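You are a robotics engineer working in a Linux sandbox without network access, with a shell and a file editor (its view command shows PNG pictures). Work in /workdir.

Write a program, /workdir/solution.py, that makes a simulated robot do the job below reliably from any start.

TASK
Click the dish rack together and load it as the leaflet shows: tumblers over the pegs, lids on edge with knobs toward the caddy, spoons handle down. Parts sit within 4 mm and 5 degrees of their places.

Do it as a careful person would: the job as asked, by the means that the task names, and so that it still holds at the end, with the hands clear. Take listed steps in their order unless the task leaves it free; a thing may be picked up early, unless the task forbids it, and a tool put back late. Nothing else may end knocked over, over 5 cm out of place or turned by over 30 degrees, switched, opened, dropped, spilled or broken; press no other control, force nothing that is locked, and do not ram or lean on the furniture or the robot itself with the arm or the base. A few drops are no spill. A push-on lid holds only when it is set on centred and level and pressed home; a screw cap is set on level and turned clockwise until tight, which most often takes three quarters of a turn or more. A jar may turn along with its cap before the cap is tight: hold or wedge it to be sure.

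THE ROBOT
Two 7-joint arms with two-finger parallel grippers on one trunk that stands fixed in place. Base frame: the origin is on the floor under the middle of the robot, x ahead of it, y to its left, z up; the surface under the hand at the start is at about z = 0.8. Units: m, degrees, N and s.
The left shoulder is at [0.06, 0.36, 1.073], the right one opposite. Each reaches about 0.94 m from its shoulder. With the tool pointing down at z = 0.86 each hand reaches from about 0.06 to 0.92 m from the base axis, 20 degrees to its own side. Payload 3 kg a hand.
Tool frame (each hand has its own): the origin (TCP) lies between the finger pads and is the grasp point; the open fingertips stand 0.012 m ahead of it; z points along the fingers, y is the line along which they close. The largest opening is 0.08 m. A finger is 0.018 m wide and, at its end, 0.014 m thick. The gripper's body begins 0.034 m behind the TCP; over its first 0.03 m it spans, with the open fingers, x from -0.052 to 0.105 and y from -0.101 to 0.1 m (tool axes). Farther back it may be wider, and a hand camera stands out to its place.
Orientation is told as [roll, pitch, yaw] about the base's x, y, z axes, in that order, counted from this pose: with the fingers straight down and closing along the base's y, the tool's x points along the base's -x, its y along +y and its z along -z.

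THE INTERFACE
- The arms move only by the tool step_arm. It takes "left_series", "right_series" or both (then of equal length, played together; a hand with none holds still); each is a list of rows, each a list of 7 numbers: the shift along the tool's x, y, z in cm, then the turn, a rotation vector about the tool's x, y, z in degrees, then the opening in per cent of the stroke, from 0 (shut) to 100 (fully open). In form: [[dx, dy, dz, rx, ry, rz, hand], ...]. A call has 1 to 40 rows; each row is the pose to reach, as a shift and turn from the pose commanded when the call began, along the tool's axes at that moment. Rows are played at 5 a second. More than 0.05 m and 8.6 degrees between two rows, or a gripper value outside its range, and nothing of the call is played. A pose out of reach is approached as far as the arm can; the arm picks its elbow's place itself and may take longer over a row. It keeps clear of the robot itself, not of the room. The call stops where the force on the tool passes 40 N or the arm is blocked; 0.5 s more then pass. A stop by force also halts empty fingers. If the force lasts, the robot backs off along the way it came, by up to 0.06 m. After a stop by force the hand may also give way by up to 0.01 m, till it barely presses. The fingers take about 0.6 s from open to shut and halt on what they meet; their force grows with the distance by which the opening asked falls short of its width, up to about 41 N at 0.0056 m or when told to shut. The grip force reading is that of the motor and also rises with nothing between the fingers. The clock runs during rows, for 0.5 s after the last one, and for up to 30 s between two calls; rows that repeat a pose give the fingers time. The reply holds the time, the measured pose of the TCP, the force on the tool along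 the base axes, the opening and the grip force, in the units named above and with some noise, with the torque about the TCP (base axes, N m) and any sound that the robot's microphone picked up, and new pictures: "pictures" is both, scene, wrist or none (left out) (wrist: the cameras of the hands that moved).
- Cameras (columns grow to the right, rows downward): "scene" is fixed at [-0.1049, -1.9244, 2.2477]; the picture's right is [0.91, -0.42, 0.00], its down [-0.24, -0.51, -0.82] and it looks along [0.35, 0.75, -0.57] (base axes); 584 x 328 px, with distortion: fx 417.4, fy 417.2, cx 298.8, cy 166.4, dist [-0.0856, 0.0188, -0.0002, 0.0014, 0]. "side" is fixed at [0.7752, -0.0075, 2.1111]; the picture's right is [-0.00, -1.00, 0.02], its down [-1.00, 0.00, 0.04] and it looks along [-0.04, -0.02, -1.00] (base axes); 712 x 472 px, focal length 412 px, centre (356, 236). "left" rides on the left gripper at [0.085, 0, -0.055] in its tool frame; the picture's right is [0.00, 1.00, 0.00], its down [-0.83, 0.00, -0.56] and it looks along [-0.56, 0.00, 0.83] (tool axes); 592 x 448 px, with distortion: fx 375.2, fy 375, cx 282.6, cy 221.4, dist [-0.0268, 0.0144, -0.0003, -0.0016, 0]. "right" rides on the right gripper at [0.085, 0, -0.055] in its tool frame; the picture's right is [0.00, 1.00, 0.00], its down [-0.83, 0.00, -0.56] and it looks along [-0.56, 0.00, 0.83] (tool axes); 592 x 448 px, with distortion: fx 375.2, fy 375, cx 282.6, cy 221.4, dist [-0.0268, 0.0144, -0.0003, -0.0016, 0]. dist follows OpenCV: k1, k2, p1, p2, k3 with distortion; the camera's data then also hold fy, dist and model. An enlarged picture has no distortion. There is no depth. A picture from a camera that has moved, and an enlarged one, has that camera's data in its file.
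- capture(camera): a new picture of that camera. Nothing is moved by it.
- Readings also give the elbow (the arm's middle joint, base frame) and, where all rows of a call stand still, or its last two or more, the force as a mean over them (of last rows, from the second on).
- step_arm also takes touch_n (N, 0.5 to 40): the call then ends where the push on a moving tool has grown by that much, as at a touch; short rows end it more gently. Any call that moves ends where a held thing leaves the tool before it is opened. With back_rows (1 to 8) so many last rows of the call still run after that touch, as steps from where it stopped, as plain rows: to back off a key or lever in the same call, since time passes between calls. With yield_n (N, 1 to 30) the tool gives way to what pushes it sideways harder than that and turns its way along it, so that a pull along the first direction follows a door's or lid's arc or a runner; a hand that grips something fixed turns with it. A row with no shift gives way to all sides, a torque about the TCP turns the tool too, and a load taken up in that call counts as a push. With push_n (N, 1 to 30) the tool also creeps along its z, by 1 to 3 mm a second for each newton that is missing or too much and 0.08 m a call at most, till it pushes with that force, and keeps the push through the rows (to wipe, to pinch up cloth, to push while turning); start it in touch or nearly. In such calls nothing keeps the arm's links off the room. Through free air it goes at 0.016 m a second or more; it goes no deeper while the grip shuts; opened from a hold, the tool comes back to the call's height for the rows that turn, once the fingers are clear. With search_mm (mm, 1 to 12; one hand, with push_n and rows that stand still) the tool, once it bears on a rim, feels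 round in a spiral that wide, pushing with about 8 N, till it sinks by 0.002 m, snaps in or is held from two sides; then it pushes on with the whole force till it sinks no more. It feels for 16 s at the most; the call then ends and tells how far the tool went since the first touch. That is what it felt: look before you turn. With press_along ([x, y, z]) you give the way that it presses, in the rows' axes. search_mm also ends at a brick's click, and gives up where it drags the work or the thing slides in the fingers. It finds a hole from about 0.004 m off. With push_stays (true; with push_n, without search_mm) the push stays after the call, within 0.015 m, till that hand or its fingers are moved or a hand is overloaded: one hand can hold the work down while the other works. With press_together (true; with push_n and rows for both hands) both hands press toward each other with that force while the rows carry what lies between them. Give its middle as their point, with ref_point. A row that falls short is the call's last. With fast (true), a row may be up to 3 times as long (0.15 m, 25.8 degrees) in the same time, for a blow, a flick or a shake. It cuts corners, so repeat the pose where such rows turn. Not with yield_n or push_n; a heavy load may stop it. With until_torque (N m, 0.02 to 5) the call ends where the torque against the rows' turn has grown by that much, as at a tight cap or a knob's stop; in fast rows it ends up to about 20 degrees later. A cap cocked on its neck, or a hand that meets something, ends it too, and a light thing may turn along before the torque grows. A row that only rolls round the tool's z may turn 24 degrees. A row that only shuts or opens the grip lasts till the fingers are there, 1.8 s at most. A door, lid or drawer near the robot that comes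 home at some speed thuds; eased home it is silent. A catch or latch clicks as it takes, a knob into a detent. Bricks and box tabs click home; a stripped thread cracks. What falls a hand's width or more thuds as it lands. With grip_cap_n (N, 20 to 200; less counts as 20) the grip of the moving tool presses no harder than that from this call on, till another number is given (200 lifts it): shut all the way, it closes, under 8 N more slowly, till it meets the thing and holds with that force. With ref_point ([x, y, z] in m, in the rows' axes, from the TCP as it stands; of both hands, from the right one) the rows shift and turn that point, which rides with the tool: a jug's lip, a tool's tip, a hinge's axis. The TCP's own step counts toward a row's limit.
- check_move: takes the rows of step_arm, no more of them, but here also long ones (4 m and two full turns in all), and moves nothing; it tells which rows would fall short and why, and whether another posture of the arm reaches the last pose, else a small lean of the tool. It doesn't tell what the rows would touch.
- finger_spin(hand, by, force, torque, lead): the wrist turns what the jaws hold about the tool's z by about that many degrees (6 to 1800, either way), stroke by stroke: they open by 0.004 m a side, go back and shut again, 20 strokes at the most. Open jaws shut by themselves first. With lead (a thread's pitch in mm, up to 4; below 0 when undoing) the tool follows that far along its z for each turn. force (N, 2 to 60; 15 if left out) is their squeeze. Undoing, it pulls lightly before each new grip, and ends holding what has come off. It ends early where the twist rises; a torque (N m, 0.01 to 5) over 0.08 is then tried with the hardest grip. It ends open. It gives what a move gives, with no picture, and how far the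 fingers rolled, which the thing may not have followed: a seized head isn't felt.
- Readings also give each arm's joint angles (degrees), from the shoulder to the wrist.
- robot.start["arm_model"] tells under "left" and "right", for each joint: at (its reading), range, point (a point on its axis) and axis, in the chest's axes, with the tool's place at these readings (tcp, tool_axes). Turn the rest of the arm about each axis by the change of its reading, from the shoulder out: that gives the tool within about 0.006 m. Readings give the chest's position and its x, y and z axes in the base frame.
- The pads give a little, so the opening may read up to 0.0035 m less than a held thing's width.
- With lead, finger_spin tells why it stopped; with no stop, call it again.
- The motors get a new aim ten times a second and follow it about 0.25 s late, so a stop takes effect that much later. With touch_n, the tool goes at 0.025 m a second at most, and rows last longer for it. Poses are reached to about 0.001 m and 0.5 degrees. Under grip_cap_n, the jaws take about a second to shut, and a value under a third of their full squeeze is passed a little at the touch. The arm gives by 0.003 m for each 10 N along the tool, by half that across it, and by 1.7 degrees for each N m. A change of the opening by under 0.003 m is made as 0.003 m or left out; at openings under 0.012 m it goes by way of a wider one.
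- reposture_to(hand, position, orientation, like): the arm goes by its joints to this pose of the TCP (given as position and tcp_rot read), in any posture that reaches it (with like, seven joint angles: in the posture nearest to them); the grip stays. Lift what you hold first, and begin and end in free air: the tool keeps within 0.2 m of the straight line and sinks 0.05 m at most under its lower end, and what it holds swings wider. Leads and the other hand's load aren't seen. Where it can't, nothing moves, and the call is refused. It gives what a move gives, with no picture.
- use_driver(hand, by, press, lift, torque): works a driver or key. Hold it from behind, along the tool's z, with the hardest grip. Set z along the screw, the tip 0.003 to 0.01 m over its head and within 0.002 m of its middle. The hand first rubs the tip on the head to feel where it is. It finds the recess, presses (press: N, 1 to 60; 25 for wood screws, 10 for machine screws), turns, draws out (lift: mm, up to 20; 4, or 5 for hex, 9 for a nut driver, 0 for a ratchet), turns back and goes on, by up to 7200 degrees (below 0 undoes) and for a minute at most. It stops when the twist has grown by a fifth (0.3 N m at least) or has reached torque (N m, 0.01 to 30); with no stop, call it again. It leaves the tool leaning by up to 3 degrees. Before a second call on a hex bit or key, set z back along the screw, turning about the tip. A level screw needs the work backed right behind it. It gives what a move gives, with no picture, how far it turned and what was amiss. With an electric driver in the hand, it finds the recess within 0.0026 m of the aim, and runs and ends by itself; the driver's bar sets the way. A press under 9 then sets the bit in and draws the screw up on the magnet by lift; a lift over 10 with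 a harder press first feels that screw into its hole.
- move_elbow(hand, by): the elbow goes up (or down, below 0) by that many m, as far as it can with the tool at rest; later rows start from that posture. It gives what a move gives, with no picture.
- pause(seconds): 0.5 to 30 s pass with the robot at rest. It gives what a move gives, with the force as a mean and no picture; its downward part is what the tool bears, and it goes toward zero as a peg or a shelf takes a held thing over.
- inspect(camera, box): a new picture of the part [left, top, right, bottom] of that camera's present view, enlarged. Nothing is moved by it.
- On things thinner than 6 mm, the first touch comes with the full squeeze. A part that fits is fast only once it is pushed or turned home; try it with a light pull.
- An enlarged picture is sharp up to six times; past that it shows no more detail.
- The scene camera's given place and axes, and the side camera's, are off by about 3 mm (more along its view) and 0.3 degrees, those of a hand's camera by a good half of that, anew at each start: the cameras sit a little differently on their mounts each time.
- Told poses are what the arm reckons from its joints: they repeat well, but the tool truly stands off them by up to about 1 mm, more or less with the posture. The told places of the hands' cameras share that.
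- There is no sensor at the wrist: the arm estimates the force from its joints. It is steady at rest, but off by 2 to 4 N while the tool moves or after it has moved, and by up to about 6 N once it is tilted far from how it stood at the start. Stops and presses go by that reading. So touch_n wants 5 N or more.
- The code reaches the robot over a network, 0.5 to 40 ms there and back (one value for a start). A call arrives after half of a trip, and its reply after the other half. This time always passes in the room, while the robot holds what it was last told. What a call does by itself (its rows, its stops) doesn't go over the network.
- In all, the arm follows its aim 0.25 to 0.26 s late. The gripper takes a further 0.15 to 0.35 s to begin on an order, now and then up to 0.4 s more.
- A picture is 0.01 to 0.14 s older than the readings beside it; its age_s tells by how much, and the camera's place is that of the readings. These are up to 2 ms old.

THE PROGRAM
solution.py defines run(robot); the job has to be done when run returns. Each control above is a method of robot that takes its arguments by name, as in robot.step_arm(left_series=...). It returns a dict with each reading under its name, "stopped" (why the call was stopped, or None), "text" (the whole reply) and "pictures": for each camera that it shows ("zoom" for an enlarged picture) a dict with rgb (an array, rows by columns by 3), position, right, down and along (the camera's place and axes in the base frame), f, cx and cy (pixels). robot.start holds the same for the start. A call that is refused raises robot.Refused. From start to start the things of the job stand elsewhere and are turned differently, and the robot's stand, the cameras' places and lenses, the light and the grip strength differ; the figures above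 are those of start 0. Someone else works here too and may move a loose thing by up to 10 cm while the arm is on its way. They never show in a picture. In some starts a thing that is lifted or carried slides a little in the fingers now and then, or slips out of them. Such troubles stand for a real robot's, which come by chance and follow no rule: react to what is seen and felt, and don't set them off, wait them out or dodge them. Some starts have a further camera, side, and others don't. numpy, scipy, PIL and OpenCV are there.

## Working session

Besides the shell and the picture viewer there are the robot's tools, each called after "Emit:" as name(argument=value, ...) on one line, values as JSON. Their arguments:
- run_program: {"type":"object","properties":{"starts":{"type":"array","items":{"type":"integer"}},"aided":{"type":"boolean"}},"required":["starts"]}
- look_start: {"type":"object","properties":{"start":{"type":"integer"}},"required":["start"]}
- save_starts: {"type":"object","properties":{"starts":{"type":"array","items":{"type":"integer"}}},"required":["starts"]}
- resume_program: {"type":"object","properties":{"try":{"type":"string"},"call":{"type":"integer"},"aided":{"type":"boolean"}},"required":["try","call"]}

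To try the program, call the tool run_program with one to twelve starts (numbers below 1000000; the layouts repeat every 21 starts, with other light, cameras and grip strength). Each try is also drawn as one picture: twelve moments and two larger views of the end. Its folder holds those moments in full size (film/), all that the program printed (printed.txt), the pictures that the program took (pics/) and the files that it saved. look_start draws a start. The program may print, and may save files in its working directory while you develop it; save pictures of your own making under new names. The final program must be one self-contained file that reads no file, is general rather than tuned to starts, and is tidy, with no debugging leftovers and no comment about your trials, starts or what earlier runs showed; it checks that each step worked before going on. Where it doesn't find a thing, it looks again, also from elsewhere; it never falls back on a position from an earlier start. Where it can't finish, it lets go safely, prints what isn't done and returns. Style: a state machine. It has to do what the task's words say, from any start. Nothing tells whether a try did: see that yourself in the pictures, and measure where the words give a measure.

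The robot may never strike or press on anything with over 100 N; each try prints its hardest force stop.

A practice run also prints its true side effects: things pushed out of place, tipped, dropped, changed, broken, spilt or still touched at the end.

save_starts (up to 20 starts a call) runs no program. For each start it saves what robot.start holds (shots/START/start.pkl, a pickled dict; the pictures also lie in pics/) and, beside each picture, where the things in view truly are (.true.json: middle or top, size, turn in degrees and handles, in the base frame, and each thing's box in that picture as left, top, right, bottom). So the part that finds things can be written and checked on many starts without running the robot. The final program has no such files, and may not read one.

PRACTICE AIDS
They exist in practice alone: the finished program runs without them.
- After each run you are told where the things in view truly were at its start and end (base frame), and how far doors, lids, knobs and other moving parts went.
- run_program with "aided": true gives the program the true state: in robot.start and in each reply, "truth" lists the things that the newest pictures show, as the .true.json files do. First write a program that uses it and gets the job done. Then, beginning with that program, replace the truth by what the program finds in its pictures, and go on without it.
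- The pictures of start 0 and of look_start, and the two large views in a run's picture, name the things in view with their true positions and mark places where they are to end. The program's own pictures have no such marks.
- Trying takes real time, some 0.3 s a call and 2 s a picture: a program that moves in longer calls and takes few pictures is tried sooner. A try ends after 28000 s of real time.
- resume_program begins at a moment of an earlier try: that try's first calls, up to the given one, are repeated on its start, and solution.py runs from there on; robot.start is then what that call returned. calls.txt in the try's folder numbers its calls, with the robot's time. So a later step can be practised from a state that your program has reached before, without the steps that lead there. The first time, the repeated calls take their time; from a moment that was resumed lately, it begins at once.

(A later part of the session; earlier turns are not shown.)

```bash
cd /workdir && cat src/50_job.py
```

```text
# ---------------------------------------------------------------- choosing moves

DETOUR_COST, HANDOVER_COST = 1.5, 4
HANDS_APART = 0.012


@dataclass
class Move:
    """Which arm takes a thing with which grip, where it leaves it, and the other arm's move if that takes it over.

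    That onward move begins aloft.
    """
    cost: float
    arm: Arm
    thing: Thing
    grip: Grip
    start: np.ndarray = None
    take: Visit = None
    end: np.ndarray = None
    leave: Visit = None
    onward: "Move" = None
    aloft: bool = False

    @property
    def last(self):
        return self.onward.last if self.onward else self


def best(options):
    return min(filter(None, options), key=lambda move: move.cost, default=None)


def first(options):
    return next(filter(None, options), None)


def moves(arm, thing, grips, starts, ends):
    """The cheapest move of one arm to each end that it can reach."""
    found = []
    take_cost, takes = arm.visits(thing, grips, starts)
    usable = np.flatnonzero(np.isfinite(take_cost).any(1))
    if not len(usable):
        return found
    leave_cost, leaves = arm.visits(thing, [grips[g] for g in usable], ends)
    for e in np.flatnonzero(np.isfinite(leave_cost).any(0)):
        found.append(min((Move(take_cost[g, s] + leave_cost[k, e]
                               + (np.abs(takes[g, s].q_loaded - leaves[k, e].q_loaded).max() / 100) ** 2,
                               arm, thing, grips[g], starts[s], takes[g, s], ends[e], leaves[k, e])
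                          for k, g in enumerate(usable) if np.isfinite(leave_cost[k, e])
                          for s in np.flatnonzero(np.isfinite(take_cost[g]))), key=lambda move: move.cost))
    return found


def cheapest(cell, thing, grips, goals, handicap=None):
    """The best move of either arm that brings the thing to one of the goals, or None."""
    starts, ends = thing.kind.alike([thing.T]), thing.kind.alike(goals)
    found = [move for arm in cell.arms for move in moves(arm, thing, grips, starts, ends)]
    for move in found:
        move.cost += handicap(move.end) if handicap else 0
    return best(found)


def halts(arm, thing, grips, places):
    """For each grip that serves the thing at one of the places, a move that begins and ends there; cheapest first."""
    places = thing.kind.alike(places)
    costs, visits = arm.visits(thing, grips, places)
    found = [Move(costs[g, p], arm, thing, grips[g], places[p], visits[g, p], places[p], visits[g, p])
             for g, p in enumerate(costs.argmin(1)) if np.isfinite(costs[g, p])]
    return sorted(found, key=lambda move: move.cost)


def parking(cell, thing):
    """Free places on the table, the roomiest and nearest to both arms first."""
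    places = np.array([pose(x, y, TABLE, rz=yaw) @ rest.T for x in np.arange(0.46, 1.0, 0.025)
                       for y in np.arange(-0.28, 0.45, 0.025) for rest in thing.kind.rests
                       for yaw in range(0, rest.yaws[-1] + 1, 30)])
    room = np.concatenate([cell.room(thing, some) for some in np.array_split(places, 60)])
    order = np.argsort(norm(places[:, :2, 3] - (0.62, 0.1), axis=1) - 10 * room)
    return places[order[room[order] > 0.012]]


def refuge(cell, move):
    """A move that begins where the load of this one can be put: back where it stood or, if it lay, at a free place."""
    kind = move.thing.kind
    free = parking(cell, move.thing)[:60] if kind.steady and Thing(kind, move.start).fallen else ()
    return len(free) and first(halts(move.arm, move.thing, [move.grip], free)) or (None if move.aloft else move)


def by_way_of_table(cell, thing, goals):
    """The first of two moves that bring a thing to a goal by setting it down in between, with the cost of both."""
    kind = thing.kind
    grips = [*kind.grips, *(kind.spares if thing.fallen else ())]
    there, onward = ([found for arm in cell.arms if (found := halts(arm, thing, *end))]
                     for end in ((grips, [thing.T]), (kind.grips, goals)))
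    if not (there and onward and kind.steady):
        return None

    def costs(options, places):
        total = np.vstack([found[0].arm.visits(thing, [move.grip for move in found], kind.alike(places))[0]
                           + [[move.cost] for move in found] for found in options])
        return total.reshape(len(total), len(places), -1).min((0, 2))

    places, batch = parking(cell, thing), 4000 // (len(kind.grips) * len(kind.twins))
    least, place = np.inf, None
    for k in range(0, min(len(places), 40 * batch), batch):
        if least < 5 + k / batch:
            break
        some = places[k:k + batch]
        total = costs(there, some)
        if np.isfinite(total).any():
            total[np.isfinite(total)] += costs(onward, some[np.isfinite(total)])
        if total.min() < least:
            least, place = total.min(), some[total.argmin()]
    move = None if place is None else cheapest(cell, thing, grips, [place])
    return move and replace(move, cost=least + DETOUR_COST)


def meeting(giving, taking, twin):
    """Join a move of one arm to a move of the other in free air, where the thing counts as turned by twin."""
    thing, cell = giving.thing, giving.arm.cell
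    rng, tools = cell.rng, np.array([giving.grip.T, twin @ taking.grip.T])
    aims = [(0.3, -2 * move.arm.chain.shoulder[1], -0.6) for move in (giving, taking)]
    spots = rng.uniform((0.52, -0.25, 0.96), (0.72, 0.3, 1.26), (300, 3))
    spots = spots[cell.gaps(spots[:, None], 0.09, [thing]) > 0.03][:48]
    places = np.array([pose(*spot) for spot in spots])
    for place in places:
        aimed = Rotation.align_vectors(unit(rng.normal(aims, 0.4)), rng.normal(tools[:, :3, 2], 0.01))
        place[:3, :3] = aimed[0].as_matrix()
    places = places @ pose(*-thing.kind.solid.middle)
    total, visits = 8 * (spots[:, 2] - TABLE) + 30 * np.maximum(0.62 - spots[:, 0], 0), []
    for move, T in zip((giving, taking), tools):
        cost, found = move.arm.holds(thing, move.grip, places @ T)
        total, visits = total + move.cost + cost, [*visits, found]
    for k in np.argsort(total)[:np.isfinite(total).sum()]:
        links, radii = giving.arm.body(visits[0][k].q_loaded)
        others, sizes = taking.arm.body([visits[1][k].q_loaded, visits[1][k].q_empty])
        gaps, at_hover = (cdist(links[0], centres) - radii[:, None] - sizes for centres in others)
        skin, arms = carry(places[k], thing.kind.solid.skin), np.vstack([links[0, len(HAND):], others[0, len(HAND):]])
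        if min(gaps[len(HAND):].min(), gaps[:, len(HAND):].min(), cdist(skin, arms).min() - radii[-1],
               cell.gaps(skin, 0.0, [thing])) > 0.03 and at_hover[2 * len(FINGER):].min() > 0.025:
            return replace(giving, cost=total[k] + HANDOVER_COST, end=places[k], leave=visits[0][k],
                           onward=replace(taking, start=places[k] @ twin, take=visits[1][k], aloft=True))
    return None


def relays(givings, takings):
    """Moves that begin as one of givings and go on, in the other hand, as one of takings."""
    def swept(grip, twin):
        centres, radii = hand_balls(np.array([twin @ grip.T @ pose(z=-back) for back in (0, 0.04)]), grip.opening)
        return centres.reshape(-1, 3), np.tile(radii, 2)

    pairs = []
    for giving, taking in itertools.product(givings, takings):
        own, radii = swept(giving.grip, pose())
        gap, turn = max(((cdist(own, swept(taking.grip, pose(rz=turn))[0]) - radii[:, None] - radii).min(), turn)
                        for turn in giving.thing.kind.twins)
        if gap > HANDS_APART:
            pairs.append((giving.cost + taking.cost + 0.03 / gap, giving, taking, pose(rz=turn)))
    return list(filter(None, (meeting(*pair) for _, *pair in sorted(pairs, key=lambda pair: pair[0])[:20])))


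def by_way_of_hand(cell, thing, goals):
    """The first of the moves that bring a thing to a goal by passing it to the other hand, and back if need be."""
    grips = [*thing.kind.grips, *thing.kind.spares]
    firsts = {arm: halts(arm, thing, grips, [thing.T]) for arm in cell.arms}
    lasts = {arm: halts(arm, thing, thing.kind.grips, goals)[:3] for arm in cell.arms}
    once = best(move for arm in cell.arms for move in relays(firsts[arm], lasts[arm.other]))
    return once or best(move for arm in cell.arms if firsts[arm] for move in relays(
        firsts[arm][:10], relays([Move(grip.cost, arm.other, thing, grip) for grip in grips], lasts[arm][:1])))


def way_round(cell, thing, goals, needed):
    """The best detour. Only a fallen thing, or one that has no other way, is passed from hand to hand."""
    parked = by_way_of_table(cell, thing, goals)
    return best([parked, by_way_of_hand(cell, thing, goals)]) if thing.fallen or needed and not parked else parked


def rack_places(cell, base):
    """Where the base can stand so that the arms reach every seat, and a handicap for such a pose."""
    def handicap(T):
        return (((T[0, 3] - 0.76) / 0.02) ** 2 + ((T[1, 3] + 0.1) / 0.06) ** 2 + (wrap(heading(T), 180) / 8) ** 2
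                + 4 * math.exp(-cell.room(base, T[None])[0] / 0.012))

    places = np.array([pose(x, y, TABLE, rz=yaw) for x in np.arange(0.73, 0.805, 0.01)
                       for y in np.arange(-0.22, 0.01, 0.01) for yaw in range(-12, 13, 4)])
    places = places[cell.room(base, places) > 0.004]
    if not len(places):
        raise Trouble("there is no room for the rack")
    return sorted(places, key=handicap)[:12], handicap


# ---------------------------------------------------------------- the job

SURVEY = {
    "left": [((0.50, 0.38), 0.46, 0, 72, 0), ((0.86, 0.33), 0.50, 10, 60, 180), ((0.83, 0.08), 0.50, -25, 58, 0),
             ((0.52, 0.02), 0.44, -80, 68, 0), ((0.56, 0.20), 0.46, 0, 86, 0), ((0.68, 0.36), 0.44, 35, 66, 60)],
    "right": [((0.52, -0.62), 0.46, 0, 72, 0), ((0.80, -0.55), 0.48, -10, 60, 180), ((0.83, -0.18), 0.50, 25, 58, 0),
              ((0.52, -0.15), 0.44, 80, 68, 0), ((0.56, -0.40), 0.46, 0, 86, 0), ((0.62, -0.60), 0.44, -60, 66, 0)],
}
SEARCH_ORDER = (BASE, BASKET, SMALL_LID, LARGE_LID, SPOON, CADDY, PANEL, TUMBLER)
STANDING_SLACK = (0.004, 0.004, 0.0005, 0.3, 0.3, 3)
HELD_SLACK = (0.003, 0.0012, 0.003, 1, 5, 1)
PASSED_SLACK = (0.004, 0.003, 0.004, 3, 6, 3)
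RACK_SLACK = (0.003, 0.003, 0.0012, 0.2, 0.2, 0.8)
SEATED_SLACK = (0.002, 0.002, 0.001, 2, 2, 2)
GROPES = np.array([(0, 0, 0), (0, 0, 0), (0, 1.5, 0), (0, -1.5, 0), (1.5, 0, 0), (-1.5, 0, 0)]) / 1000
MOST_ATTEMPTS, MOST_SURVEYS, MOST_TROUBLES = 7, 16, 20


class Job:
    """The state machine: each state is a method that returns the next one, or None at the end."""

    def __init__(self, robot):
        self.cell = Cell(robot)
        self.seats = leaflet()
        self.move = self.entry = self.last_seen = None
        self.parks = self.in_doubt = False
        self.surveys = self.troubles = self.jams = 0

    def run(self):
        state = self.survey
        while state:
            try:
                state = state()
            except (Trouble, self.cell.robot.Refused) as trouble:
                print(f"{state.__name__}: {trouble}")
                self.troubles += 1
                state = self.recover if self.troubles < MOST_TROUBLES else self.finish
                if self.troubles > MOST_TROUBLES + 2:
                    break
        undone = [seat.name for seat in self.seats if not seat.thing]
        print("Not done: " + ", ".join(undone) if undone else "The rack is clicked together and loaded.")

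    # -- states

    def survey(self):
        """Look over the table with both hands and find the parts whose places aren't known."""
        cell, views = self.cell, self.tour()
        if not self.surveys:
            balance(views, cell.arms)
            calibrate(views, cell.arms)
        if self.rack:
            frame = [thing for thing in self.rack if thing.kind in (BASE, PANEL, BASKET)]
            match, = fit(views, [Guess(frame, LYING_SLACK)], cell.things, reach=0.016)
            if match.support > 0.4:
                self.shift_rack(match.move)
        doubted = [thing for kind in SEARCH_ORDER for thing in self.loose(kind) if self.in_doubt]
        self.surveys, self.in_doubt = self.surveys + 1, False
        scan = Scan(views, [thing for thing in cell.things if thing not in doubted])
        cell.things = scan.known
        scan.confirm(doubted)
        if not self.find(MAT):
            scan.find_furnishings()
        for kind in SEARCH_ORDER:
            scan.find(kind, self.missing(kind))
        if self.seat.carrier and self.missing(self.seat.kind):
            self.search_seat(scan)
        for kind in SEARCH_ORDER if self.last_seen is not None else ():
            for fall in kind.falls:
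                for _ in range(self.missing(kind)):
                    if not scan.find_fallen(kind, fall, self.last_seen):
                        break
        panels = [panel.T for panel in self.loose(PANEL)]
        if len(panels) == 2 and not self.find(HOLDER) and apart(*panels)[0] < 0.08:
            cell.things.append(Thing(HOLDER, pose(*sum(panels)[:2, 3] / 2, TABLE, rz=heading(panels[0]))))
        complete = self.find(MAT) and not any(self.missing(kind) for kind in SEARCH_ORDER)
        return self.choose if complete or self.surveys % 3 == 0 else self.survey

    def choose(self):
        """Plan a move that brings a thing to the next empty seat, or nearer to it."""
        cell, seat = self.cell, self.seat
        self.move, self.jams = None, 0
        if seat is None or seat.attempts >= MOST_ATTEMPTS or self.surveys > MOST_SURVEYS:
            return self.finish
        loose = self.loose(seat.kind)
        if self.in_doubt or not loose:
            return self.survey
        seat.attempts += 1
        if seat.carrier:
            base = self.rack[0].T
            self.shift_rack(pose(*base[:2, 3], TABLE, rz=heading(base)) @ inv(base))
            goals, handicap = [seat.T @ entry for entry in seat.entries], seat.handicap
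        else:
            goals, handicap = rack_places(cell, loose[0])
        loose.sort(key=lambda thing: (self.turn(thing), norm(thing.middle - goals[0][:3, 3])))
        for _, things in itertools.groupby(loose, self.turn):
            things = [thing for thing in things if not self.in_the_way(thing, goals[0])]
            direct = first(cheapest(cell, thing, seat.kind.grips, goals, handicap) for thing in things)
            awkward = not direct or seat.carrier and direct.cost > 6.5 and not self.parks
            detour = first(way_round(cell, thing, goals, not direct) for thing in things[:1 if direct else None]
                           if awkward)
            self.move = best([direct, detour])
            if self.move:
                break
        else:
            for thing in (thing for thing in loose if thing.fallen):
                self.last_seen = thing.middle[:2]
                cell.things.remove(thing)
            raise Trouble(f"no arm can bring a {seat.kind.name} to its seat")
        self.parks = self.move is detour
< truncated lines 303-318 >
...DING_SLACK)
            if match.support < 0.25:
                raise Trouble(f"the {thing.kind.name} is no longer where it was")
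            thing.T = move.start = match.move @ thing.T
            stopped = arm.line(thing.T @ catch, touch_n=10)["stopped"]
        if stopped and apart(arm.T, thing.T @ catch)[0] > 0.004:
            self.cell.snags.append(thing.T @ catch)
            raise Trouble(f"the hand met something on its way to the {thing.kind.name}")
        return self.grasp

    def grasp(self):
        """Shut the jaws and lift the thing."""
        move, arm, thing = self.move, self.move.arm, self.move.thing
        arm.set_jaws(0.0)
        held, excess = inv(arm.T) @ thing.T, arm.width - move.grip.width
        if move.take.heave.any():
            arm.nudge(move.take.heave, pace=0.012)
            held, excess = inv(move.grip.T), min(arm.width - move.grip.width, 0)
        if abs(excess) > 0.0035:
            self.cell.snags.append(thing.T @ move.take.grip.T)
            raise Trouble(f"the jaws missed the {thing.kind.name}")
        arm.load, arm.held, arm.grip = thing, held, move.grip
        for height, pace in ((0.01, 0.01), (thing.kind.lift - 0.01, 0.03)):
            if arm.nudge((0, 0, height), pace=pace)["stopped"]:
                raise Trouble(f"the {thing.kind.name} didn't come up")
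        return self.carry

    def carry(self):
        """Take the thing to the hover over its new place."""
        self.move.arm.travel(self.move.leave.q_loaded)
        return self.hand_over if self.move.onward else self.align if self.bound_for_rack else self.set_down

    def hand_over(self):
        """Let the other hand take the thing, then open the first one and take it away."""
        move, onward, thing = self.move, self.move.onward, self.move.thing
        giver, taker, twin = move.arm, onward.arm, inv(move.end) @ onward.start
        self.post_watcher(thing.middle)
        self.measure([giver.look(), taker.look()], PASSED_SLACK)
        taker.travel(onward.take.q_empty)
        taker.opening = onward.grip.opening
        for back, options in ((0.35 * thing.kind.hover, {}), (0, {"touch_n": 10})):
            self.measure([taker.look(), giver.look()], PASSED_SLACK)
            contact = thing.T @ twin @ onward.grip.T @ pose(z=-back)
            if taker.line(contact, pace=0.02, **options)["stopped"] and apart(taker.T, contact)[0] > 0.004:
                raise Trouble(f"the hand met something on its way to the {thing.kind.name}")
        taker.set_jaws(0.0)
        if abs(taker.width - onward.grip.width) > 0.0035:
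            raise Trouble(f"the jaws missed the {thing.kind.name}")
        giver.load, taker.load, taker.held, taker.grip = None, thing, inv(taker.T) @ thing.T @ twin, onward.grip
        self.move, self.parks = onward, bool(onward.onward)
        giver.set_jaws(move.grip.opening)
        giver.line(giver.T @ pose(z=-thing.kind.hover), pace=0.025)
        giver.set_jaws(0.08)
        giver.travel(giver.home)
        return self.carry

    def set_down(self):
        """Stand the thing on the table."""
        move, arm = self.move, self.move.arm
        try:
            self.measure([arm.look()])
        except Trouble:
            if not self.in_doubt:
                raise
        landing = shifted(move.end @ move.leave.grip.T, move.leave.heave) @ inv(move.grip.T) @ inv(arm.held)
        arm.line(raised(landing, 0.025), pace=0.02)
        arm.line(raised(landing, -0.004), pace=0.003, touch_n=7)
        arm.load, move.thing.T = None, move.end
        return self.release

    def align(self):
        """Bring the thing just over its seat, measuring both with the cameras of the two hands."""
        arm, load = self.move.arm, self.move.thing
        skin = carry(load.T, load.kind.solid.skin)
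        near = np.vstack([carry(thing.T, thing.kind.solid.skin) for thing in self.landmarks()])
        self.post_watcher((load.middle + carry(self.move.end, load.kind.solid.middle)) / 2,
                          near[np.argsort(cdist(near, skin).min(1))[:40]])
        for _ in range(2):
            self.measure([arm.look(), arm.other.look()])
            if not arm.fits(self.goal @ inv(arm.held)):
                raise Trouble(f"the {load.kind.name} has slid too far in the fingers")
            arm.line(raised(self.goal, load.kind.depth + 0.011) @ inv(arm.held), pace=0.02)
        return self.insert

    def insert(self):
        """Lower the thing into its seat; a panel is pressed till it clicks."""
        arm, seat = self.move.arm, self.seat
        reply = arm.line(self.goal @ inv(arm.held), touch_n=8)
        short = arm.load.T[2, 3] - self.goal[2, 3]
        if short > 0.01:
            if self.jams + 1 == len(GROPES):
                raise Trouble(f"the {seat.kind.name} doesn't go into its seat")
            self.jams += 1
            arm.nudge((0, 0, seat.kind.lift - short), pace=0.02)
            return self.align
        if seat.kind is PANEL:
            pushes = (arm.nudge((0, 0, -0.002), hold=1) for _ in range(16))
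            seat.clicked = any("snap" in reply["text"] for reply in itertools.chain([reply], pushes))
            arm.nudge((0, 0, 0.0003 * max(arm.read("force")[2], 0)))
        arm.load, self.move.thing.T = None, seat.T
        return self.release

    def release(self):
        """Let go and draw the hand back."""
        move, arm = self.move, self.move.arm
        arm.set_jaws(move.leave.grip.opening)
        if move.leave.heave.any():
            arm.nudge(-move.leave.heave, pace=0.012)
        arm.nudge(move.leave.way, pace=0.025)
        arm.set_jaws(0.08)
        return self.choose if self.in_doubt else self.check

    def check(self):
        """See where the thing has come to rest, and count the seat as filled if it is there."""
        arm, seat, thing = self.move.arm, self.seat, self.move.thing
        if self.bound_for_rack:
            turn = pose(rz=wrap(heading(self.entry), 180))
            self.match([arm.look(), arm.other.look()], [seat.T @ lean @ turn for lean in seat.leans],
                       STANDING_SLACK if seat.kind is TUMBLER else SEATED_SLACK)
            if seat.takes(thing):
                seat.thing = thing
        else:
            self.locate(LYING_SLACK)
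            if not self.parks:
                seat.thing, thing.T = thing, thing.T @ pose(rz=180 * (thing.T[0, 0] < 0))
        return self.choose

    def recover(self):
        """Back the hand out of what went wrong; what it still holds is put down or, failing that, tried again."""
        self.in_doubt = True
        if self.move:
            move, arm = self.move, self.move.arm
            self.last_seen = move.thing.middle[:2]
            if self.seat.clicked:
                self.seat.thing, move.thing.T, arm.load = move.thing, self.seat.T, None
            if arm.load:
                if move.onward:
                    arm.other.set_jaws(move.onward.grip.opening)
                    arm.other.back_out(0.06)
                arm.back_out(arm.load.kind.lift)
                arm.other.travel(arm.other.home)
                if spot := refuge(self.cell, move):
                    self.move, self.parks = replace(move, end=spot.start, leave=spot.take, onward=None), True
                self.in_doubt, self.jams = bool(spot), 0
                return self.carry
            arm.set_jaws(max(move.take.grip.opening, arm.opening))
            arm.back_out(0.1)
        return self.choose

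    def finish(self):
        """Lower what is still held till it rests, let go, and take both hands away."""
        for arm in sorted(self.cell.arms, key=lambda arm: arm.T[2, 3]):
            if arm.load:
                for _ in range(4):
                    if arm.nudge((0, 0, -0.15), touch_n=7)["stopped"]:
                        break
                arm.load = None
                arm.set_jaws(self.move.grip.opening)
                arm.back_out(0.1)
            arm.travel(arm.home)

    # -- helpers of the states

    @property
    def seat(self):
        """The first empty seat."""
        return next((seat for seat in self.seats if not seat.thing), None)

    @property
    def rack(self):
        return [seat.thing for seat in self.seats if seat.thing]

    @property
    def bound_for_rack(self):
        return self.seat.carrier and not self.parks

    @property
    def goal(self):
        """Where the load is to go; after a jam, a little to one side."""
        return shifted(self.seat.T @ self.entry, GROPES[self.jams])

    def find(self, kind):
        return [thing for thing in self.cell.things if thing.kind is kind]

    def loose(self, kind):
        return [thing for thing in self.find(kind) if thing not in self.rack]

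    def missing(self, kind):
        return sum(seat.kind is kind for seat in self.seats) - len(self.find(kind))

    def turn(self, thing):
        """A fallen thing comes last, when it has most room round it, but first if it lies in or by the rack."""
        return thing.fallen * (-1 if set(self.cell.touching(thing, 0.03)) & set(self.rack) else 1)

    def in_the_way(self, thing, goal):
        """Whether another loose thing lies where this one is to go."""
        there = set(self.cell.touching(Thing(thing.kind, goal))) - {thing, *self.rack}
        return any(other.fallen for other in there if other.kind.grips)

    def shift_rack(self, move):
        for thing in self.rack:
            thing.T = move @ thing.T

    def landmarks(self):
        """The things by which the seat is told."""
        further = {TUMBLER: PANEL, BASKET: PANEL, SPOON: BASKET}.get(self.seat.kind)
        return [self.seat.carrier.thing] + [thing for thing in self.rack if thing.kind is further]

    def tour(self):
        """Pictures of the whole table, taken from above all that may stand on it."""
        cell, seat, known = self.cell, self.seat, self.cell.things
        for arm in sorted(cell.arms, key=lambda arm: arm.T[2, 3]):
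            arm.travel(arm.home)
        cell.things = [Thing(UNSEEN, pose(z=TABLE)), *self.rack, *([Thing(seat.kind, seat.T)] if seat.carrier else [])]
        try:
            return [view for arm in cell.arms for view in self.sweep(arm)]
        finally:
            cell.things = known

    def sweep(self, arm):
        """One hand's pictures of its half of the table and of where a thing was lost, from new sides each time."""
        arm.set_jaws(0.08)
        swing = (0, 25, -25)[self.surveys % 3]
        closer = [] if self.last_seen is None else [(self.last_seen, 0.4, azimuth, 68, 0) for azimuth in (-50, 50)]
        for spot, distance, azimuth, elevation, roll in SURVEY[arm.side] + closer:
            stances = [(distance + more, azimuth + swing, elevation, roll + turn, abs(turn) / 30 + 10 * more)
                       for turn in (0, -30, 30, -60, 60) for more in (0, 0.06, 0.12)]
            q = arm.viewpoint((*spot, ground(self.rack, np.array(spot)) if spot is self.last_seen else TABLE), stances)
            if q is not None:
                arm.travel(q)
                yield arm.look()
        arm.travel(arm.home)

    def search_seat(self, scan):
        """A thing that was lost over its seat may have ended in it after all."""
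        seat = self.seat
        if self.last_seen is None or norm(self.last_seen - seat.T[:2, 3]) > 0.12:
            return
        things = [Thing(seat.kind, seat.T @ lean) for lean in seat.leans]
        matches = [fit(scan.views, [Guess([thing], ASLANT_SLACK)], scan.known, reach=0.01)[0] for thing in things]
        thing, match = max(zip(things, matches), key=lambda pair: pair[1].support)
        if match.support > 0.5:
            thing.T = match.move @ thing.T
            scan.explain(thing)
            if seat.takes(thing):
                seat.thing = thing

    def post_watcher(self, target, points=()):
        """Send the free hand to where it sees the thing of the move, and these points, from another side."""
        arm, thing = self.move.arm, self.move.thing
        skin = carry(thing.T, thing.kind.solid.skin)
        points = np.array([*points, *skin[::max(len(skin) // 40, 1)]]) + (0, 0, 0.003)
        reach = 0.3 + norm(thing.kind.solid.high - thing.kind.solid.low) / 4
        stances = np.array([(reach + more, azimuth, elevation, 0, 6 * more) for more in (0, 0.1)
                            for azimuth in range(-120, 121, 20) for elevation in (20, 35, 50)], float)
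        rays = np.array([pose(ry=90 + elevation, rz=azimuth)[:3, 2] for _, azimuth, elevation, _, _ in stances])
        own = unit(target - (arm.T @ CAMERA)[:3, 3])
        stances[:, 4] += 2 * (rays @ own) ** 2 - 10 * arm.sight(target - stances[:, :1] * rays, points)
        q = arm.other.viewpoint(target, stances)
        if q is not None:
            arm.other.travel(q)

    def locate(self, slack):
        """Find the thing of the move anew from the hand over it and, if that leaves a doubt, from the other hand."""
        arm, thing = self.move.arm, self.move.thing
        views = [arm.look()]
        match = settle(views, thing, self.cell.things, slack)
        if match.support > 0.2 and match.weakest < 0.33:
            self.post_watcher(thing.middle)
            match = settle(views + [arm.other.look()], thing, self.cell.things, slack, views[0])
            arm.other.travel(arm.other.home)
        if match.weakest < 0.22:
            raise Trouble(f"the {thing.kind.name} is no longer where it was")
        thing.T = match.move @ thing.T

    def match(self, views, poses, slack, frame=None):
        """Fit the thing of the move, trying these poses in turn, and with it the rack if it is bound there."""
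        thing, tries = self.move.thing, []
        others = [other for other in self.cell.things if other is not thing]
        rack = [Guess(self.landmarks(), RACK_SLACK)] if self.bound_for_rack else []

        def attempt(T):
            found, *marks = fit(views, [Guess([Thing(thing.kind, T)], slack, frame), *rack], others, views[0])
            T = found.move @ T
            merit = found.support + sum(mark.support for mark in marks) / 3 - min(apart(poses[0], T)[1], 15) / 100
            tries.append((-merit, len(tries), T, found.support, marks))
            return found.support > 0.8

        if not any(attempt(T) for T in poses):
            attempt(min(tries)[2])
        *_, T, support, marks = min(tries)
        if support < 0.3:
            raise Trouble(f"the {thing.kind.name} isn't seen where it should be")
        thing.T = T
        for mark in marks:
            if mark.support < 0.28:
                raise Trouble("the rack is no longer where it was")
            self.shift_rack(mark.move)

    def measure(self, views, slack=HELD_SLACK):
        """Find how the load sits in the hand, however it has slid."""
        arm = self.move.arm
        self.match(views, [arm.T @ pose(ry=slide) @ arm.held for slide in (0, -5, 5, -10, 10)], slack, arm.T)
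        arm.held = inv(arm.T) @ arm.load.T


def run(robot):
    Job(robot).run()
```

```bash
cd /workdir && cat src/00_head.py src/30_kin.py; cat dev/t400.py; cat dev/wrap.py
```

```text
"""Click the dish rack together and load it in the order of its leaflet.

A state machine (class Job) runs the steps. Things are found in the pictures of the two hand
cameras by matching outlines of known parts; grips and paths are chosen against a model of the arms
and of what stands on the table. Units: m, degrees, N. Poses are 4 x 4 matrices in the base frame.
"""
import functools
import itertools
import math
from dataclasses import dataclass, replace

import cv2
import numpy as np
from numpy.linalg import inv, norm
from scipy.linalg import eigvalsh
from scipy.ndimage import map_coordinates
from scipy.sparse.csgraph import dijkstra
from scipy.spatial import ConvexHull
from scipy.spatial.distance import cdist
from scipy.spatial.transform import Rotation

TABLE, TABLE_FRONT, TABLE_LEFT, TABLE_RIGHT = 0.8, 0.42, 0.5, -0.74
LEFT_WALL, BACK_WALL = 0.64, 1.17
FINGERTIP = 0.012


class Trouble(Exception):
    """A step can't go on as planned."""


# ---------------------------------------------------------------- geometry

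def pose(x=0.0, y=0.0, z=0.0, rx=0.0, ry=0.0, rz=0.0):
    """A shift and turns about the fixed x, y and z axes, in that order."""
    T = np.eye(4)
    T[:3, :3] = Rotation.from_euler("xyz", [rx, ry, rz], degrees=True).as_matrix()
    T[:3, 3] = x, y, z
    return T


def twist(step):
    """The pose of a six-vector, or of each of a stack: a shift and a rotation vector in radians."""
    T = np.tile(np.eye(4), (*step.shape[:-1], 1, 1))
    T[..., :3, :3] = Rotation.from_rotvec(step[..., 3:]).as_matrix()
    T[..., :3, 3] = step[..., :3]
    return T


def untwist(T):
    return np.r_[T[:3, 3], Rotation.from_matrix(T[:3, :3]).as_rotvec()]


def carry(T, points):
    """Points moved by a pose, or by each of a stack of poses."""
    shift = T[:3, 3] if T.ndim == 2 else T[..., None, :3, 3]
    return np.asarray(points, float) @ T[..., :3, :3].swapaxes(-1, -2) + shift


def shifted(T, offset):
    out = T.copy()
    out[..., :3, 3] += offset
    return out


def raised(T, height):
    return shifted(T, (0.0, 0.0, height))


def apart(A, B):
    """Distance and angle between two poses."""
    step = untwist(inv(A) @ B)
    return float(norm(step[:3])), math.degrees(norm(step[3:]))


def unit(v):
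    v = np.asarray(v, float)
    return v / (norm(v, axis=-1, keepdims=True) + 1e-12)


def angle(a, b):
    return math.degrees(math.acos(np.clip(unit(a) @ unit(b), -1.0, 1.0)))


def wrap(degrees, period=360.0):
    return (degrees + period / 2) % period - period / 2


def heading(T):
    return math.degrees(math.atan2(T[1, 0], T[0, 0]))


def roll_pitch_yaw(T):
    """A tool pose's orientation as the robot counts it."""
    R = T @ pose(ry=180)
    yaw = heading(R)
    R = pose(rz=-yaw) @ R
    return [math.degrees(math.atan2(-R[1, 2], R[1, 1])), math.degrees(math.atan2(-R[2, 0], R[0, 0])), yaw]


def lean(T):
    return angle(T[:3, 2], (0, 0, 1))


def tool(point, azimuth=0.0, tilt=0.0, flipped=False):
    """The TCP at a point, fingers down but swung by tilt toward the azimuth; the camera trails unless flipped."""
    return pose(*point, ry=-tilt, rz=azimuth) @ pose(ry=180, rz=180 if flipped else 0)


# ---------------------------------------------------------------- arm model

def balls(radius, xs, ys, zs):
    return np.array([(x, y, z, radius) for x in xs for y in ys for z in zs], float) / 1000


FINGER = np.vstack([balls(5, (-4, 4), (5, 9), (7, -1, -9)), balls(10, (0,), (12,), (-18,)),
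                    balls(12, (0,), (14,), (-28,))])
PALM = np.vstack([balls(21, (0,), range(-80, 81, 20), (-55, -84)), balls(8, (-12, 12), range(-92, 93, 23), (-42,)),
                  balls(13, (-40,), (-6, 6), (-55, -68)), balls(21, (93,), (0,), (-64,)),
                  balls(15, (70,), (0,), (-78,)), balls(15, (46,), (0,), (-88,)),
                  balls(46, (0,), (0,), (-130, -165, -210, -250)), balls(28, (0,), (62,), (-130,)),
                  balls(28, (-15,), (-65,), (-125,))])
CAMERA = pose(0.085, 0, -0.055, ry=-34.2) @ pose(rz=90)
HAND = np.vstack([FINGER, FINGER * (1, -1, 1, 1), PALM])
SPREAD = np.outer(np.repeat([0.5, -0.5, 0], [len(FINGER), len(FINGER), len(PALM)]), (0, 1, 0))


def hand_balls(T, opening):
    """Centres and radii of balls that fill the gripper, its camera and the wrist."""
    return carry(T, HAND[:, :3] + SPREAD * np.asarray(opening)[..., None, None]), HAND[:, 3]


class Chain:
    """Kinematics of one arm, for many postures at once."""

    def __init__(self, model, chest):
        self.at = np.array(model["at"], float)
        self.low, self.high = np.array(model["range"], float).T
        self.points = carry(chest, model["point"])
        self.axes = unit(np.array(model["axis"]) @ chest[:3, :3].T)
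        self.tcp = np.eye(4)
        self.tcp[:3, :3] = Rotation.from_matrix(np.array(model["tool_axes"]).T).as_matrix()
        self.tcp[:3, 3] = model["tcp"]
        self.tcp = chest @ self.tcp
        self.cross = np.array([np.cross(np.eye(3), axis) for axis in self.axes])
        self.shoulder = self.points[0]

    def forward(self, q):
        """Tool poses, and the point and axis of every joint."""
        turn = np.radians(np.atleast_2d(q) - self.at)
        R, p = np.tile(np.eye(3), (len(turn), 1, 1)), np.zeros((len(turn), 3))
        points, axes = np.empty((len(turn), 7, 3)), np.empty((len(turn), 7, 3))
        for j, K in enumerate(self.cross):
            points[:, j], axes[:, j] = R @ self.points[j] + p, R @ self.axes[j]
            a = turn[:, j, None, None]
            R = R @ (np.eye(3) + np.sin(a) * K + (1 - np.cos(a)) * (K @ K))
            p = points[:, j] - R @ self.points[j]
        T = np.tile(np.eye(4), (len(turn), 1, 1))
        T[:, :3, :3], T[:, :3, 3] = R @ self.tcp[:3, :3], R @ self.tcp[:3, 3] + p
        return T, points, axes

    def link_balls(self, q):
        _, p, a = self.forward(q)
        forearm = a[:, 4] * ((p[:, 3] - p[:, 4]) * a[:, 4]).sum(1, keepdims=True)
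        centres = [p[:, 1] + share * (p[:, 2] - p[:, 1]) for share in (0.3, 0.65, 1.0)]
        for side in (-0.055, 0.055):
            centres += [p[:, 3] + side * a[:, 3]] + [p[:, 4] + side * a[:, 5] + share * forearm for share in (0, 0.18)]
        centres += [p[:, 4] + share * forearm for share in (0, 0.36, 0.54, 0.72, 0.9)]
        return np.stack(centres, 1), np.full(len(centres), 0.072)

    def linearise(self, targets, q):
        T, points, axes = self.forward(q)
        turn = Rotation.from_matrix(targets[:, :3, :3] @ T[:, :3, :3].swapaxes(1, 2)).as_rotvec()
        error = np.c_[targets[:, :3, 3] - T[:, :3, 3], 0.25 * turn]
        return error, np.concatenate([np.cross(axes, T[:, None, :3, 3] - points), 0.25 * axes], 2)

    def awkward(self, q):
        """The cost of nearing joint limits or a dropped elbow, and its slope."""
        over, under = np.exp((q - self.high) / 14), np.exp((self.low - q) / 14)
        weight = np.array([0, 0, 0.6, 0, 0.15, 0, 0]) / 90 ** 2
        return (3 * (over + under) + weight * q * q).sum(1), 3 * (over - under) / 14 + 2 * weight * q

    def solve(self, targets, q, steps=5, relax=0):
        """Postures for the tool poses, going on from q, and their costs (infinite where they fail)."""
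        for step in range(steps + relax):
            error, J = self.linearise(targets, q)
            error *= 0.1 / np.maximum(norm(error, axis=1, keepdims=True), 0.1)
            drift = np.clip(-15 * self.awkward(q)[1], -0.15, 0.15) * (step < relax)
            error -= (drift[:, None] @ J)[:, 0]
            damping = (3e-3 if step < relax / 2 else 2e-5) * np.eye(6)
            move = (J @ np.linalg.solve(J.swapaxes(1, 2) @ J + damping, error[..., None]))[..., 0] + drift
            q = np.clip(q + np.degrees(np.clip(move, -0.5, 0.5)), self.low + 4, self.high - 4)
        error, J = self.linearise(targets, q)
        agility = np.sqrt(np.abs(np.linalg.eigvalsh(J.swapaxes(1, 2) @ J)[:, 0]))
        cost = self.awkward(q)[0] + (0.03 / (agility + 1e-6)) ** 2
        return q, np.where((norm(error, axis=1) < 5e-4) & (agility > 0.02), cost, np.inf)

    def postures(self, targets):
        """Several solutions for each tool pose, as arrays over poses and seeds."""
        seeds = np.array([(0, 20, elbow, 100, -elbow, 70, roll) for elbow in (-35, 35) for roll in (-150, -45, 60)],
                         float)
        q = np.tile(seeds, (len(targets), 1, 1))
        wrist = targets[:, :3, 3] - 0.2 * targets[:, :3, 2] - self.shoulder
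        q[..., 0] = self.axes[0, 2] * np.degrees(np.arctan2(wrist[:, 1:2], wrist[:, :1])) - 0.8 * seeds[:, 2]
        q, cost = self.solve(np.repeat(targets, len(seeds), 0), q.reshape(-1, 7), relax=24)
        return q.reshape(len(targets), -1, 7), cost.reshape(len(targets), -1)
import glob, pickle, types, sys, time
exec(''.join(open(p).read() for p in sorted(glob.glob('/workdir/src/*.py'))))
KINDS={k.name:k for k in list(globals().values()) if isinstance(k,Kind)}
def load(path):
    d=pickle.load(open(path,'rb'))
    job=Job(types.SimpleNamespace(start=d['start'],Refused=KeyError)); c=job.cell
    c.things=[Thing(KINDS[k],T) for k,T in d['things']]
    for x,k in zip(job.seats,d['seats']): x.thing=None if k is None else c.things[k]
    return job
if __name__=='__main__':
    job=load('runs/044_start7/rec/state0130.pkl'); c=job.cell
    seat=job.seats[9]; th=job.find(BASKET)[0]
    t=time.time(); m=by_way_of_hand(c,th,[seat.T@e for e in seat.entries]); print(time.time()-t)
    if m:
        print(m.cost,m.end[:3,3], m.grip.T[:3,3], m.onward.grip.T[:3,3])
        g,o=m.arm,m.onward.arm
        c.reading=dict(c.reading); c.reading[g.side+'_joint angles']=m.leave.q_loaded; c.reading[g.side+'_grip_width']=0.005
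        th.T=m.end
        for q in (m.onward.take.q_empty,m.onward.take.q_loaded):
            ce,r=o.body(q)
            print('gap',o.gaps(q), 'things',c.gaps(ce,r), 'other', (cdist(ce[0],g.body(g.q)[0][0])-r[:,None]-g.body(g.q)[1]).min())


# ================= development wrapper (not part of the final program)
import os as _os, pickle as _pickle, time as _time, zlib as _zlib, traceback as _tb
RESUME = THINGS = EXP = None
_os.makedirs('rec', exist_ok=True)
_log = open('log.txt', 'w')
def LOG(*a): _log.write(' '.join(str(x) for x in a) + '\n'); _log.flush()
def R1(v, k=1000): return '[' + ' '.join('%.1f' % (x * k) for x in v) + ']'
KINDS = {k.name: k for k in list(globals().values()) if isinstance(k, Kind)}
KINDS['mat with the leaflet behind it'] = MAT
class Spy:
    def __init__(s, robot): s._r = robot; s.start = robot.start; s.Refused = robot.Refused; s.n = 0; s.truth = []; s.t = 0
    def __getattr__(s, name):
        def f(**kw):
            try: l = getattr(s._r, name)(**kw)
            except s.Refused as e:
                LOG('  REFUSED', name, str(e)[:300]); raise
            s.n += 1; s.t = l.get('time_s', s.t)
            if 'truth' in l and l.get('pictures'): s.truth = l['truth']
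            h = kw.get('hand') or ('left' if 'left_series' in kw else 'right' if 'right_series' in kw else None)
            if h:
                extra = [x[:200] for x in l['text'].split('\n') if not x.startswith(('left_', 'right_', 'chest', 'time_s', 'pictures', 'left joints', 'right joints', 'stops so far', 'truth'))]
                LOG(f"  #{s.n} t={l['time_s']} {h[0]} {name[:4]} p={l[h+'_position']} r={l[h+'_tcp_rot']} F={l[h+'_force']} w={l[h+'_grip_width']}", *extra)
                if any('heard' in x and 'snap' not in x for x in extra): print(f'  #{s.n}', *[x[:40] for x in extra])
            return l
        return f
_look = Arm.look
def look(self):
    v = _look(self); v.n = self.cell.robot.n; v.truth = self.cell.robot.truth; v.tool = self.T; return v
Arm.look = look
def pack(v):
    d = dict(v.__dict__); d['arm'] = v.arm.side; d['tone'] = v.arm.table_tone; d['mount'] = v.arm.mount
    d['robot_depth'] = _zlib.compress(v.robot_depth.astype(np.float16).tobytes()); d['rgb'] = cv2.imencode('.png', v.rgb)[1]; return d
_fit, _seen, TAG = fit, set(), ['']
def fit(views, guesses, others=(), exact=None, **kw):
    out = _fit(views, guesses, others, exact, **kw)
    if TAG[0] != 'survey':
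        if views[0].n not in _seen:
            _seen.add(views[0].n)
            _pickle.dump(dict(views=[pack(v) for v in views], guesses=[([(t.kind.name, t.T) for t in g.things], g.slack, g.frame) for g in guesses],
                              others=[(t.kind.name, t.T) for t in others if all(t not in g.things for g in guesses)], exact=exact is not None),
                         open(f'rec/{views[0].n:04d}_{TAG[0]}_{guesses[0].things[0].kind.name.split()[-1]}.pkl', 'wb'))
        txt = []
        for g, m in zip(guesses, out):
            d = untwist(inv(g.frame) @ m.move @ g.frame); txt.append(f'{g.things[0].kind.name} {R1(d[:3])} {R1(d[3:], 57.3)} s={m.support:.2f} n={int(100*m.weakest)}')
        LOG(f'    fit@{views[0].n}', TAG[0], ' | '.join(txt))
    return out
_Scan = Scan
class Scan(_Scan):
    def __init__(s, views, *a, **k):
        _pickle.dump(dict(views=[pack(v) for v in views], guesses=[], others=[(t.kind.name, t.T) for t in a[0]], exact=False), open(f'rec/{views[0].n:04d}_survey.pkl', 'wb'))
        _Scan.__init__(s, views, *a, **k)
class DevJob(Job):
    def note(s, *a): print(*a); LOG(*a)
    def save(s):
        c = s.cell
        _pickle.dump(dict(things=[(t.kind.name, t.T) for t in c.things], seats=[c.things.index(x.thing) if x.thing else None for x in s.seats],
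                          arms=[(a.mount, a.table_tone, a.opening) for a in c.arms], start={k: v for k, v in s.start0.items() if k != 'pictures'}),
                     open(f'rec/state{c.robot.n:04d}.pkl', 'wb'))
for _name in [n for n, f in vars(Job).items() if callable(f) and n in 'survey choose approach grasp carry hand_over set_down align insert release check recover put_aside inspect finish'.split()]:
    def _wrap(name):
        def state(s):
            TAG[0] = name; LOG('STATE', name, s.seat.name if s.seat else '')
            if name == 'choose': s.save()
            t = _time.time()
            seat = s.seat
            try: nxt = getattr(Job, name)(s)
            except Trouble as e: LOG('TROUBLE', e); print(f'#{s.cell.robot.n}', s.seat.name if s.seat else '', end=' '); raise
            if name == 'survey': s.note('survey', s.surveys, 'missing', [k.name for k in SEARCH_ORDER if sum(t.kind is k for t in s.cell.things) < sum(x.kind is k for x in s.seats)]); LOG(*[f'{t.kind.name}{R1(t.middle)}{heading(t.T):.0f}' for t in s.cell.things])
            if name == 'choose' and s.move and nxt == s.approach:
                m = s.move; s.head = f"#{s.cell.robot.n} {s.seat.name}{' HAND' if m.onward else ' PARK' if s.parks else ''} {m.arm.side[0]}{[g is m.grip for g in [*m.thing.kind.grips, *m.thing.kind.spares]].index(True)}/{m.cost:.0f}{' scoop%.0f' % apart(m.take.grip.T, m.grip.T)[1] if m.take.heave.any() else ''}"; (s.note if m.thing.fallen else LOG)(s.head, R1(m.thing.middle), R1(m.end[:3, 3]))
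            if name == 'check':
                th = s.move.thing
                if seat.carrier and not s.parks:
                    d = carry(inv(seat.carrier.thing.T), th.middle) - carry(seat.offset, th.kind.solid.middle)
                    (LOG if seat.thing else s.note)(s.head, R1(d), '%.1f' % seat.miss(th)[1], '' if seat.thing else 'REJECTED')
                else: LOG(s.head, R1(th.middle[:2]), '%.0f' % heading(th.T))
            if name == 'insert' and nxt == s.align: s.note(f'#{s.cell.robot.n} jam', seat.name)
            return nxt
        state.__name__ = name
        return state
    setattr(DevJob, _name, _wrap(_name))
def run(robot):
    spy = Spy(robot); t0 = _time.time(); cv2.setNumThreads(1)
    try:
        import ctypes
            for name in ('openblas_set_num_threads', 'openblas_set_num_threads64_', 'scipy_openblas_set_num_threads', 'scipy_openblas_set_num_threads64_'):
                if hasattr(ctypes.CDLL(lib), name): getattr(ctypes.CDLL(lib), name)(1); LOG('one thread', lib, _os.environ.get('OMP_NUM_THREADS'))
    except Exception as e: LOG('threads', e)
    if RESUME:
        d = _pickle.load(open(RESUME, 'rb')); spy.start = d['start']; spy.n = int(RESUME[-8:-4])
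    job = DevJob(spy); job.start0 = spy.start
    if RESUME:
        c = job.cell; c.reading = robot.start; c.things = [Thing(KINDS[k], T) for k, T in d['things']]
        for x, k in zip(job.seats, d['seats']): x.thing = None if k is None else c.things[k]
        if not job.find(STAND): c.things.append(Thing(STAND, job.find(MAT)[0].T @ pose(0.29, 0.34)))
        for a, v in zip(c.arms, d['arms']): a.mount, a.table_tone, a.opening = v
        job.surveys = 1; first = job.survey
        def once(): del job.survey; return job.choose
        job.survey = once
    if THINGS:
        rack = [(x, x.thing) for x in job.seats if x.thing]; hold = job.find(HOLDER)
        c.things = [Thing(KINDS[k], T) for k, T in _pickle.load(open(THINGS, 'rb'))]
        for x, old in rack: x.thing = min(job.find(old.kind), key=lambda t: norm(t.middle - old.middle))
    (EXP or DevJob.run)(job)
    print('calls', spy.n, 'sim', spy.t, 'real %.0f' % (_time.time() - t0))
```

```bash
cd /workdir && ls runs/054_start331/rec/state*; grep -n "#72[0-9] \|#73[0-9] \|STATE" runs/054_start331/log.txt | awk -F: '$1>0' | sed -n '/#72[0-9] /,/#739 /p' | cut -c1-220 | head -40; grep -n "^73[2-5]\b" runs/054_start331/calls.txt | cut -c1-600; sed -n 730,736p runs/054_start331/calls.txt | cut -c1-500
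```

```text
runs/054_start331/rec/state0031.pkl
runs/054_start331/rec/state0048.pkl
runs/054_start331/rec/state0082.pkl
runs/054_start331/rec/state0116.pkl
runs/054_start331/rec/state0134.pkl
runs/054_start331/rec/state0158.pkl
runs/054_start331/rec/state0184.pkl
runs/054_start331/rec/state0208.pkl
runs/054_start331/rec/state0232.pkl
runs/054_start331/rec/state0256.pkl
runs/054_start331/rec/state0280.pkl
runs/054_start331/rec/state0304.pkl
runs/054_start331/rec/state0328.pkl
runs/054_start331/rec/state0352.pkl
runs/054_start331/rec/state0379.pkl
runs/054_start331/rec/state0423.pkl
runs/054_start331/rec/state0466.pkl
runs/054_start331/rec/state0508.pkl
runs/054_start331/rec/state0551.pkl
runs/054_start331/rec/state0596.pkl
runs/054_start331/rec/state0637.pkl
runs/054_start331/rec/state0679.pkl
runs/054_start331/rec/state0696.pkl
runs/054_start331/rec/state0722.pkl
runs/054_start331/rec/state0748.pkl
runs/054_start331/rec/state0776.pkl
runs/054_start331/rec/state0805.pkl
runs/054_start331/rec/state0833.pkl
runs/054_start331/rec/state0862.pkl
1314:  #720 t=1034.9 r step p=[0.7443, -0.2645, 1.141] r=[-0.5, 11.7, 89.8] F=[1.1, 2.5, 0.7] w=0.08
1315:STATE check caddy
1318:STATE choose spoon 1
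1319:#722 spoon 1 r0/8 [497.6 -261.2 805.1] [843.1 -265.2 966.6]
1320:STATE approach spoon 1
1321:  #723 t=1046.3 l repo p=[0.3719, 0.4993, 1.2483] r=[0.0, -10.1, 23.8] F=[-0.5, 0.1, -0.9] w=0.0798
1322:  #724 t=1048.6 r repo p=[0.569, -0.2626, 1.0694] r=[-0.2, 2.7, 24.3] F=[0.8, 1.3, 0.5] w=0.08
1323:  #725 t=1050.1 r repo p=[0.51, -0.2613, 0.8694] r=[0.0, 0.2, 0.7] F=[0.9, 0.3, -0.4] w=0.08
1325:  #727 t=1051.6 r step p=[0.513, -0.2606, 0.8334] r=[-0.1, -0.4, 0.5] F=[2.2, 0.4, 1.2] w=0.0303
1327:  #729 t=1052.9 r step p=[0.5118, -0.2604, 0.814] r=[-0.2, 0.3, 0.6] F=[-0.6, 1.1, -0.3] w=0.0303
1328:STATE grasp spoon 1
1329:  #730 t=1054.0 r step p=[0.5118, -0.2602, 0.8138] r=[-0.1, 0.4, 0.6] F=[0.5, 0.8, -0.4] w=0.0114
1330:  #731 t=1054.7 r step p=[0.5118, -0.2604, 0.8232] r=[-0.1, 0.4, 0.5] F=[0.7, -1.1, -0.7] w=0.0114
1331:  #732 t=1056.0 r step p=[0.5112, -0.261, 0.9281] r=[-0.2, 0.4, 0.6] F=[1.8, 1.0, -0.9] w=0.0114
1332:STATE carry spoon 1
1333:  #733 t=1057.5 r repo p=[0.5114, -0.261, 1.0611] r=[-0.1, 0.3, 0.5] F=[1.6, -0.3, -0.2] w=0.0114
1334:  #734 t=1062.4 r repo p=[0.8429, -0.2743, 1.1734] r=[144.3, -89.7, -56.4] F=[0.3, 0.9, 2.0] w=0.0114
1336:STATE align spoon 1
1337:  #735 t=1063.9 l repo p=[0.4574, 0.4765, 1.1929] r=[-8.9, -6.7, 24.6] F=[-1.0, -0.6, -1.4] w=0.0798
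1338:  #736 t=1066.6 l repo p=[0.638, -0.1907, 1.2249] r=[0.1, -35.7, -19.9] F=[-1.3, 0.5, -1.0] w=0.0798
1340:  #739 t=1067.7 r step p=[0.846, -0.271, 1.1498] r=[-61.0, -89.7, 149.3] F=[1.3, -2.1, 2.4] w=0.0114
1370:#722 spoon 1 r0/8 [-1.3 -0.5 1.4] 3.0 
1371:STATE choose spoon 2
1373:STATE approach spoon 2
1383:STATE grasp spoon 2
1387:STATE carry spoon 2
1391:STATE align spoon 2
1398:STATE insert spoon 2
1400:STATE release spoon 2
1404:STATE check spoon 2
1425:STATE choose spoon 3
1427:STATE approach spoon 3
1437:STATE grasp spoon 3
1441:STATE carry spoon 3
1446:STATE align spoon 3
1453:STATE insert spoon 3
1456:STATE release spoon 3
1462:STATE check spoon 3
1483:STATE choose spoon 4
1485:STATE approach spoon 4
732:732 1056.0 s step_arm
733:733 1057.5 s reposture_to
734:734 1062.4 s reposture_to
735:735 1063.9 s reposture_to
730 1054.0 s step_arm
731 1054.7 s step_arm
732 1056.0 s step_arm
733 1057.5 s reposture_to
734 1062.4 s reposture_to
735 1063.9 s reposture_to
736 1066.6 s reposture_to
```

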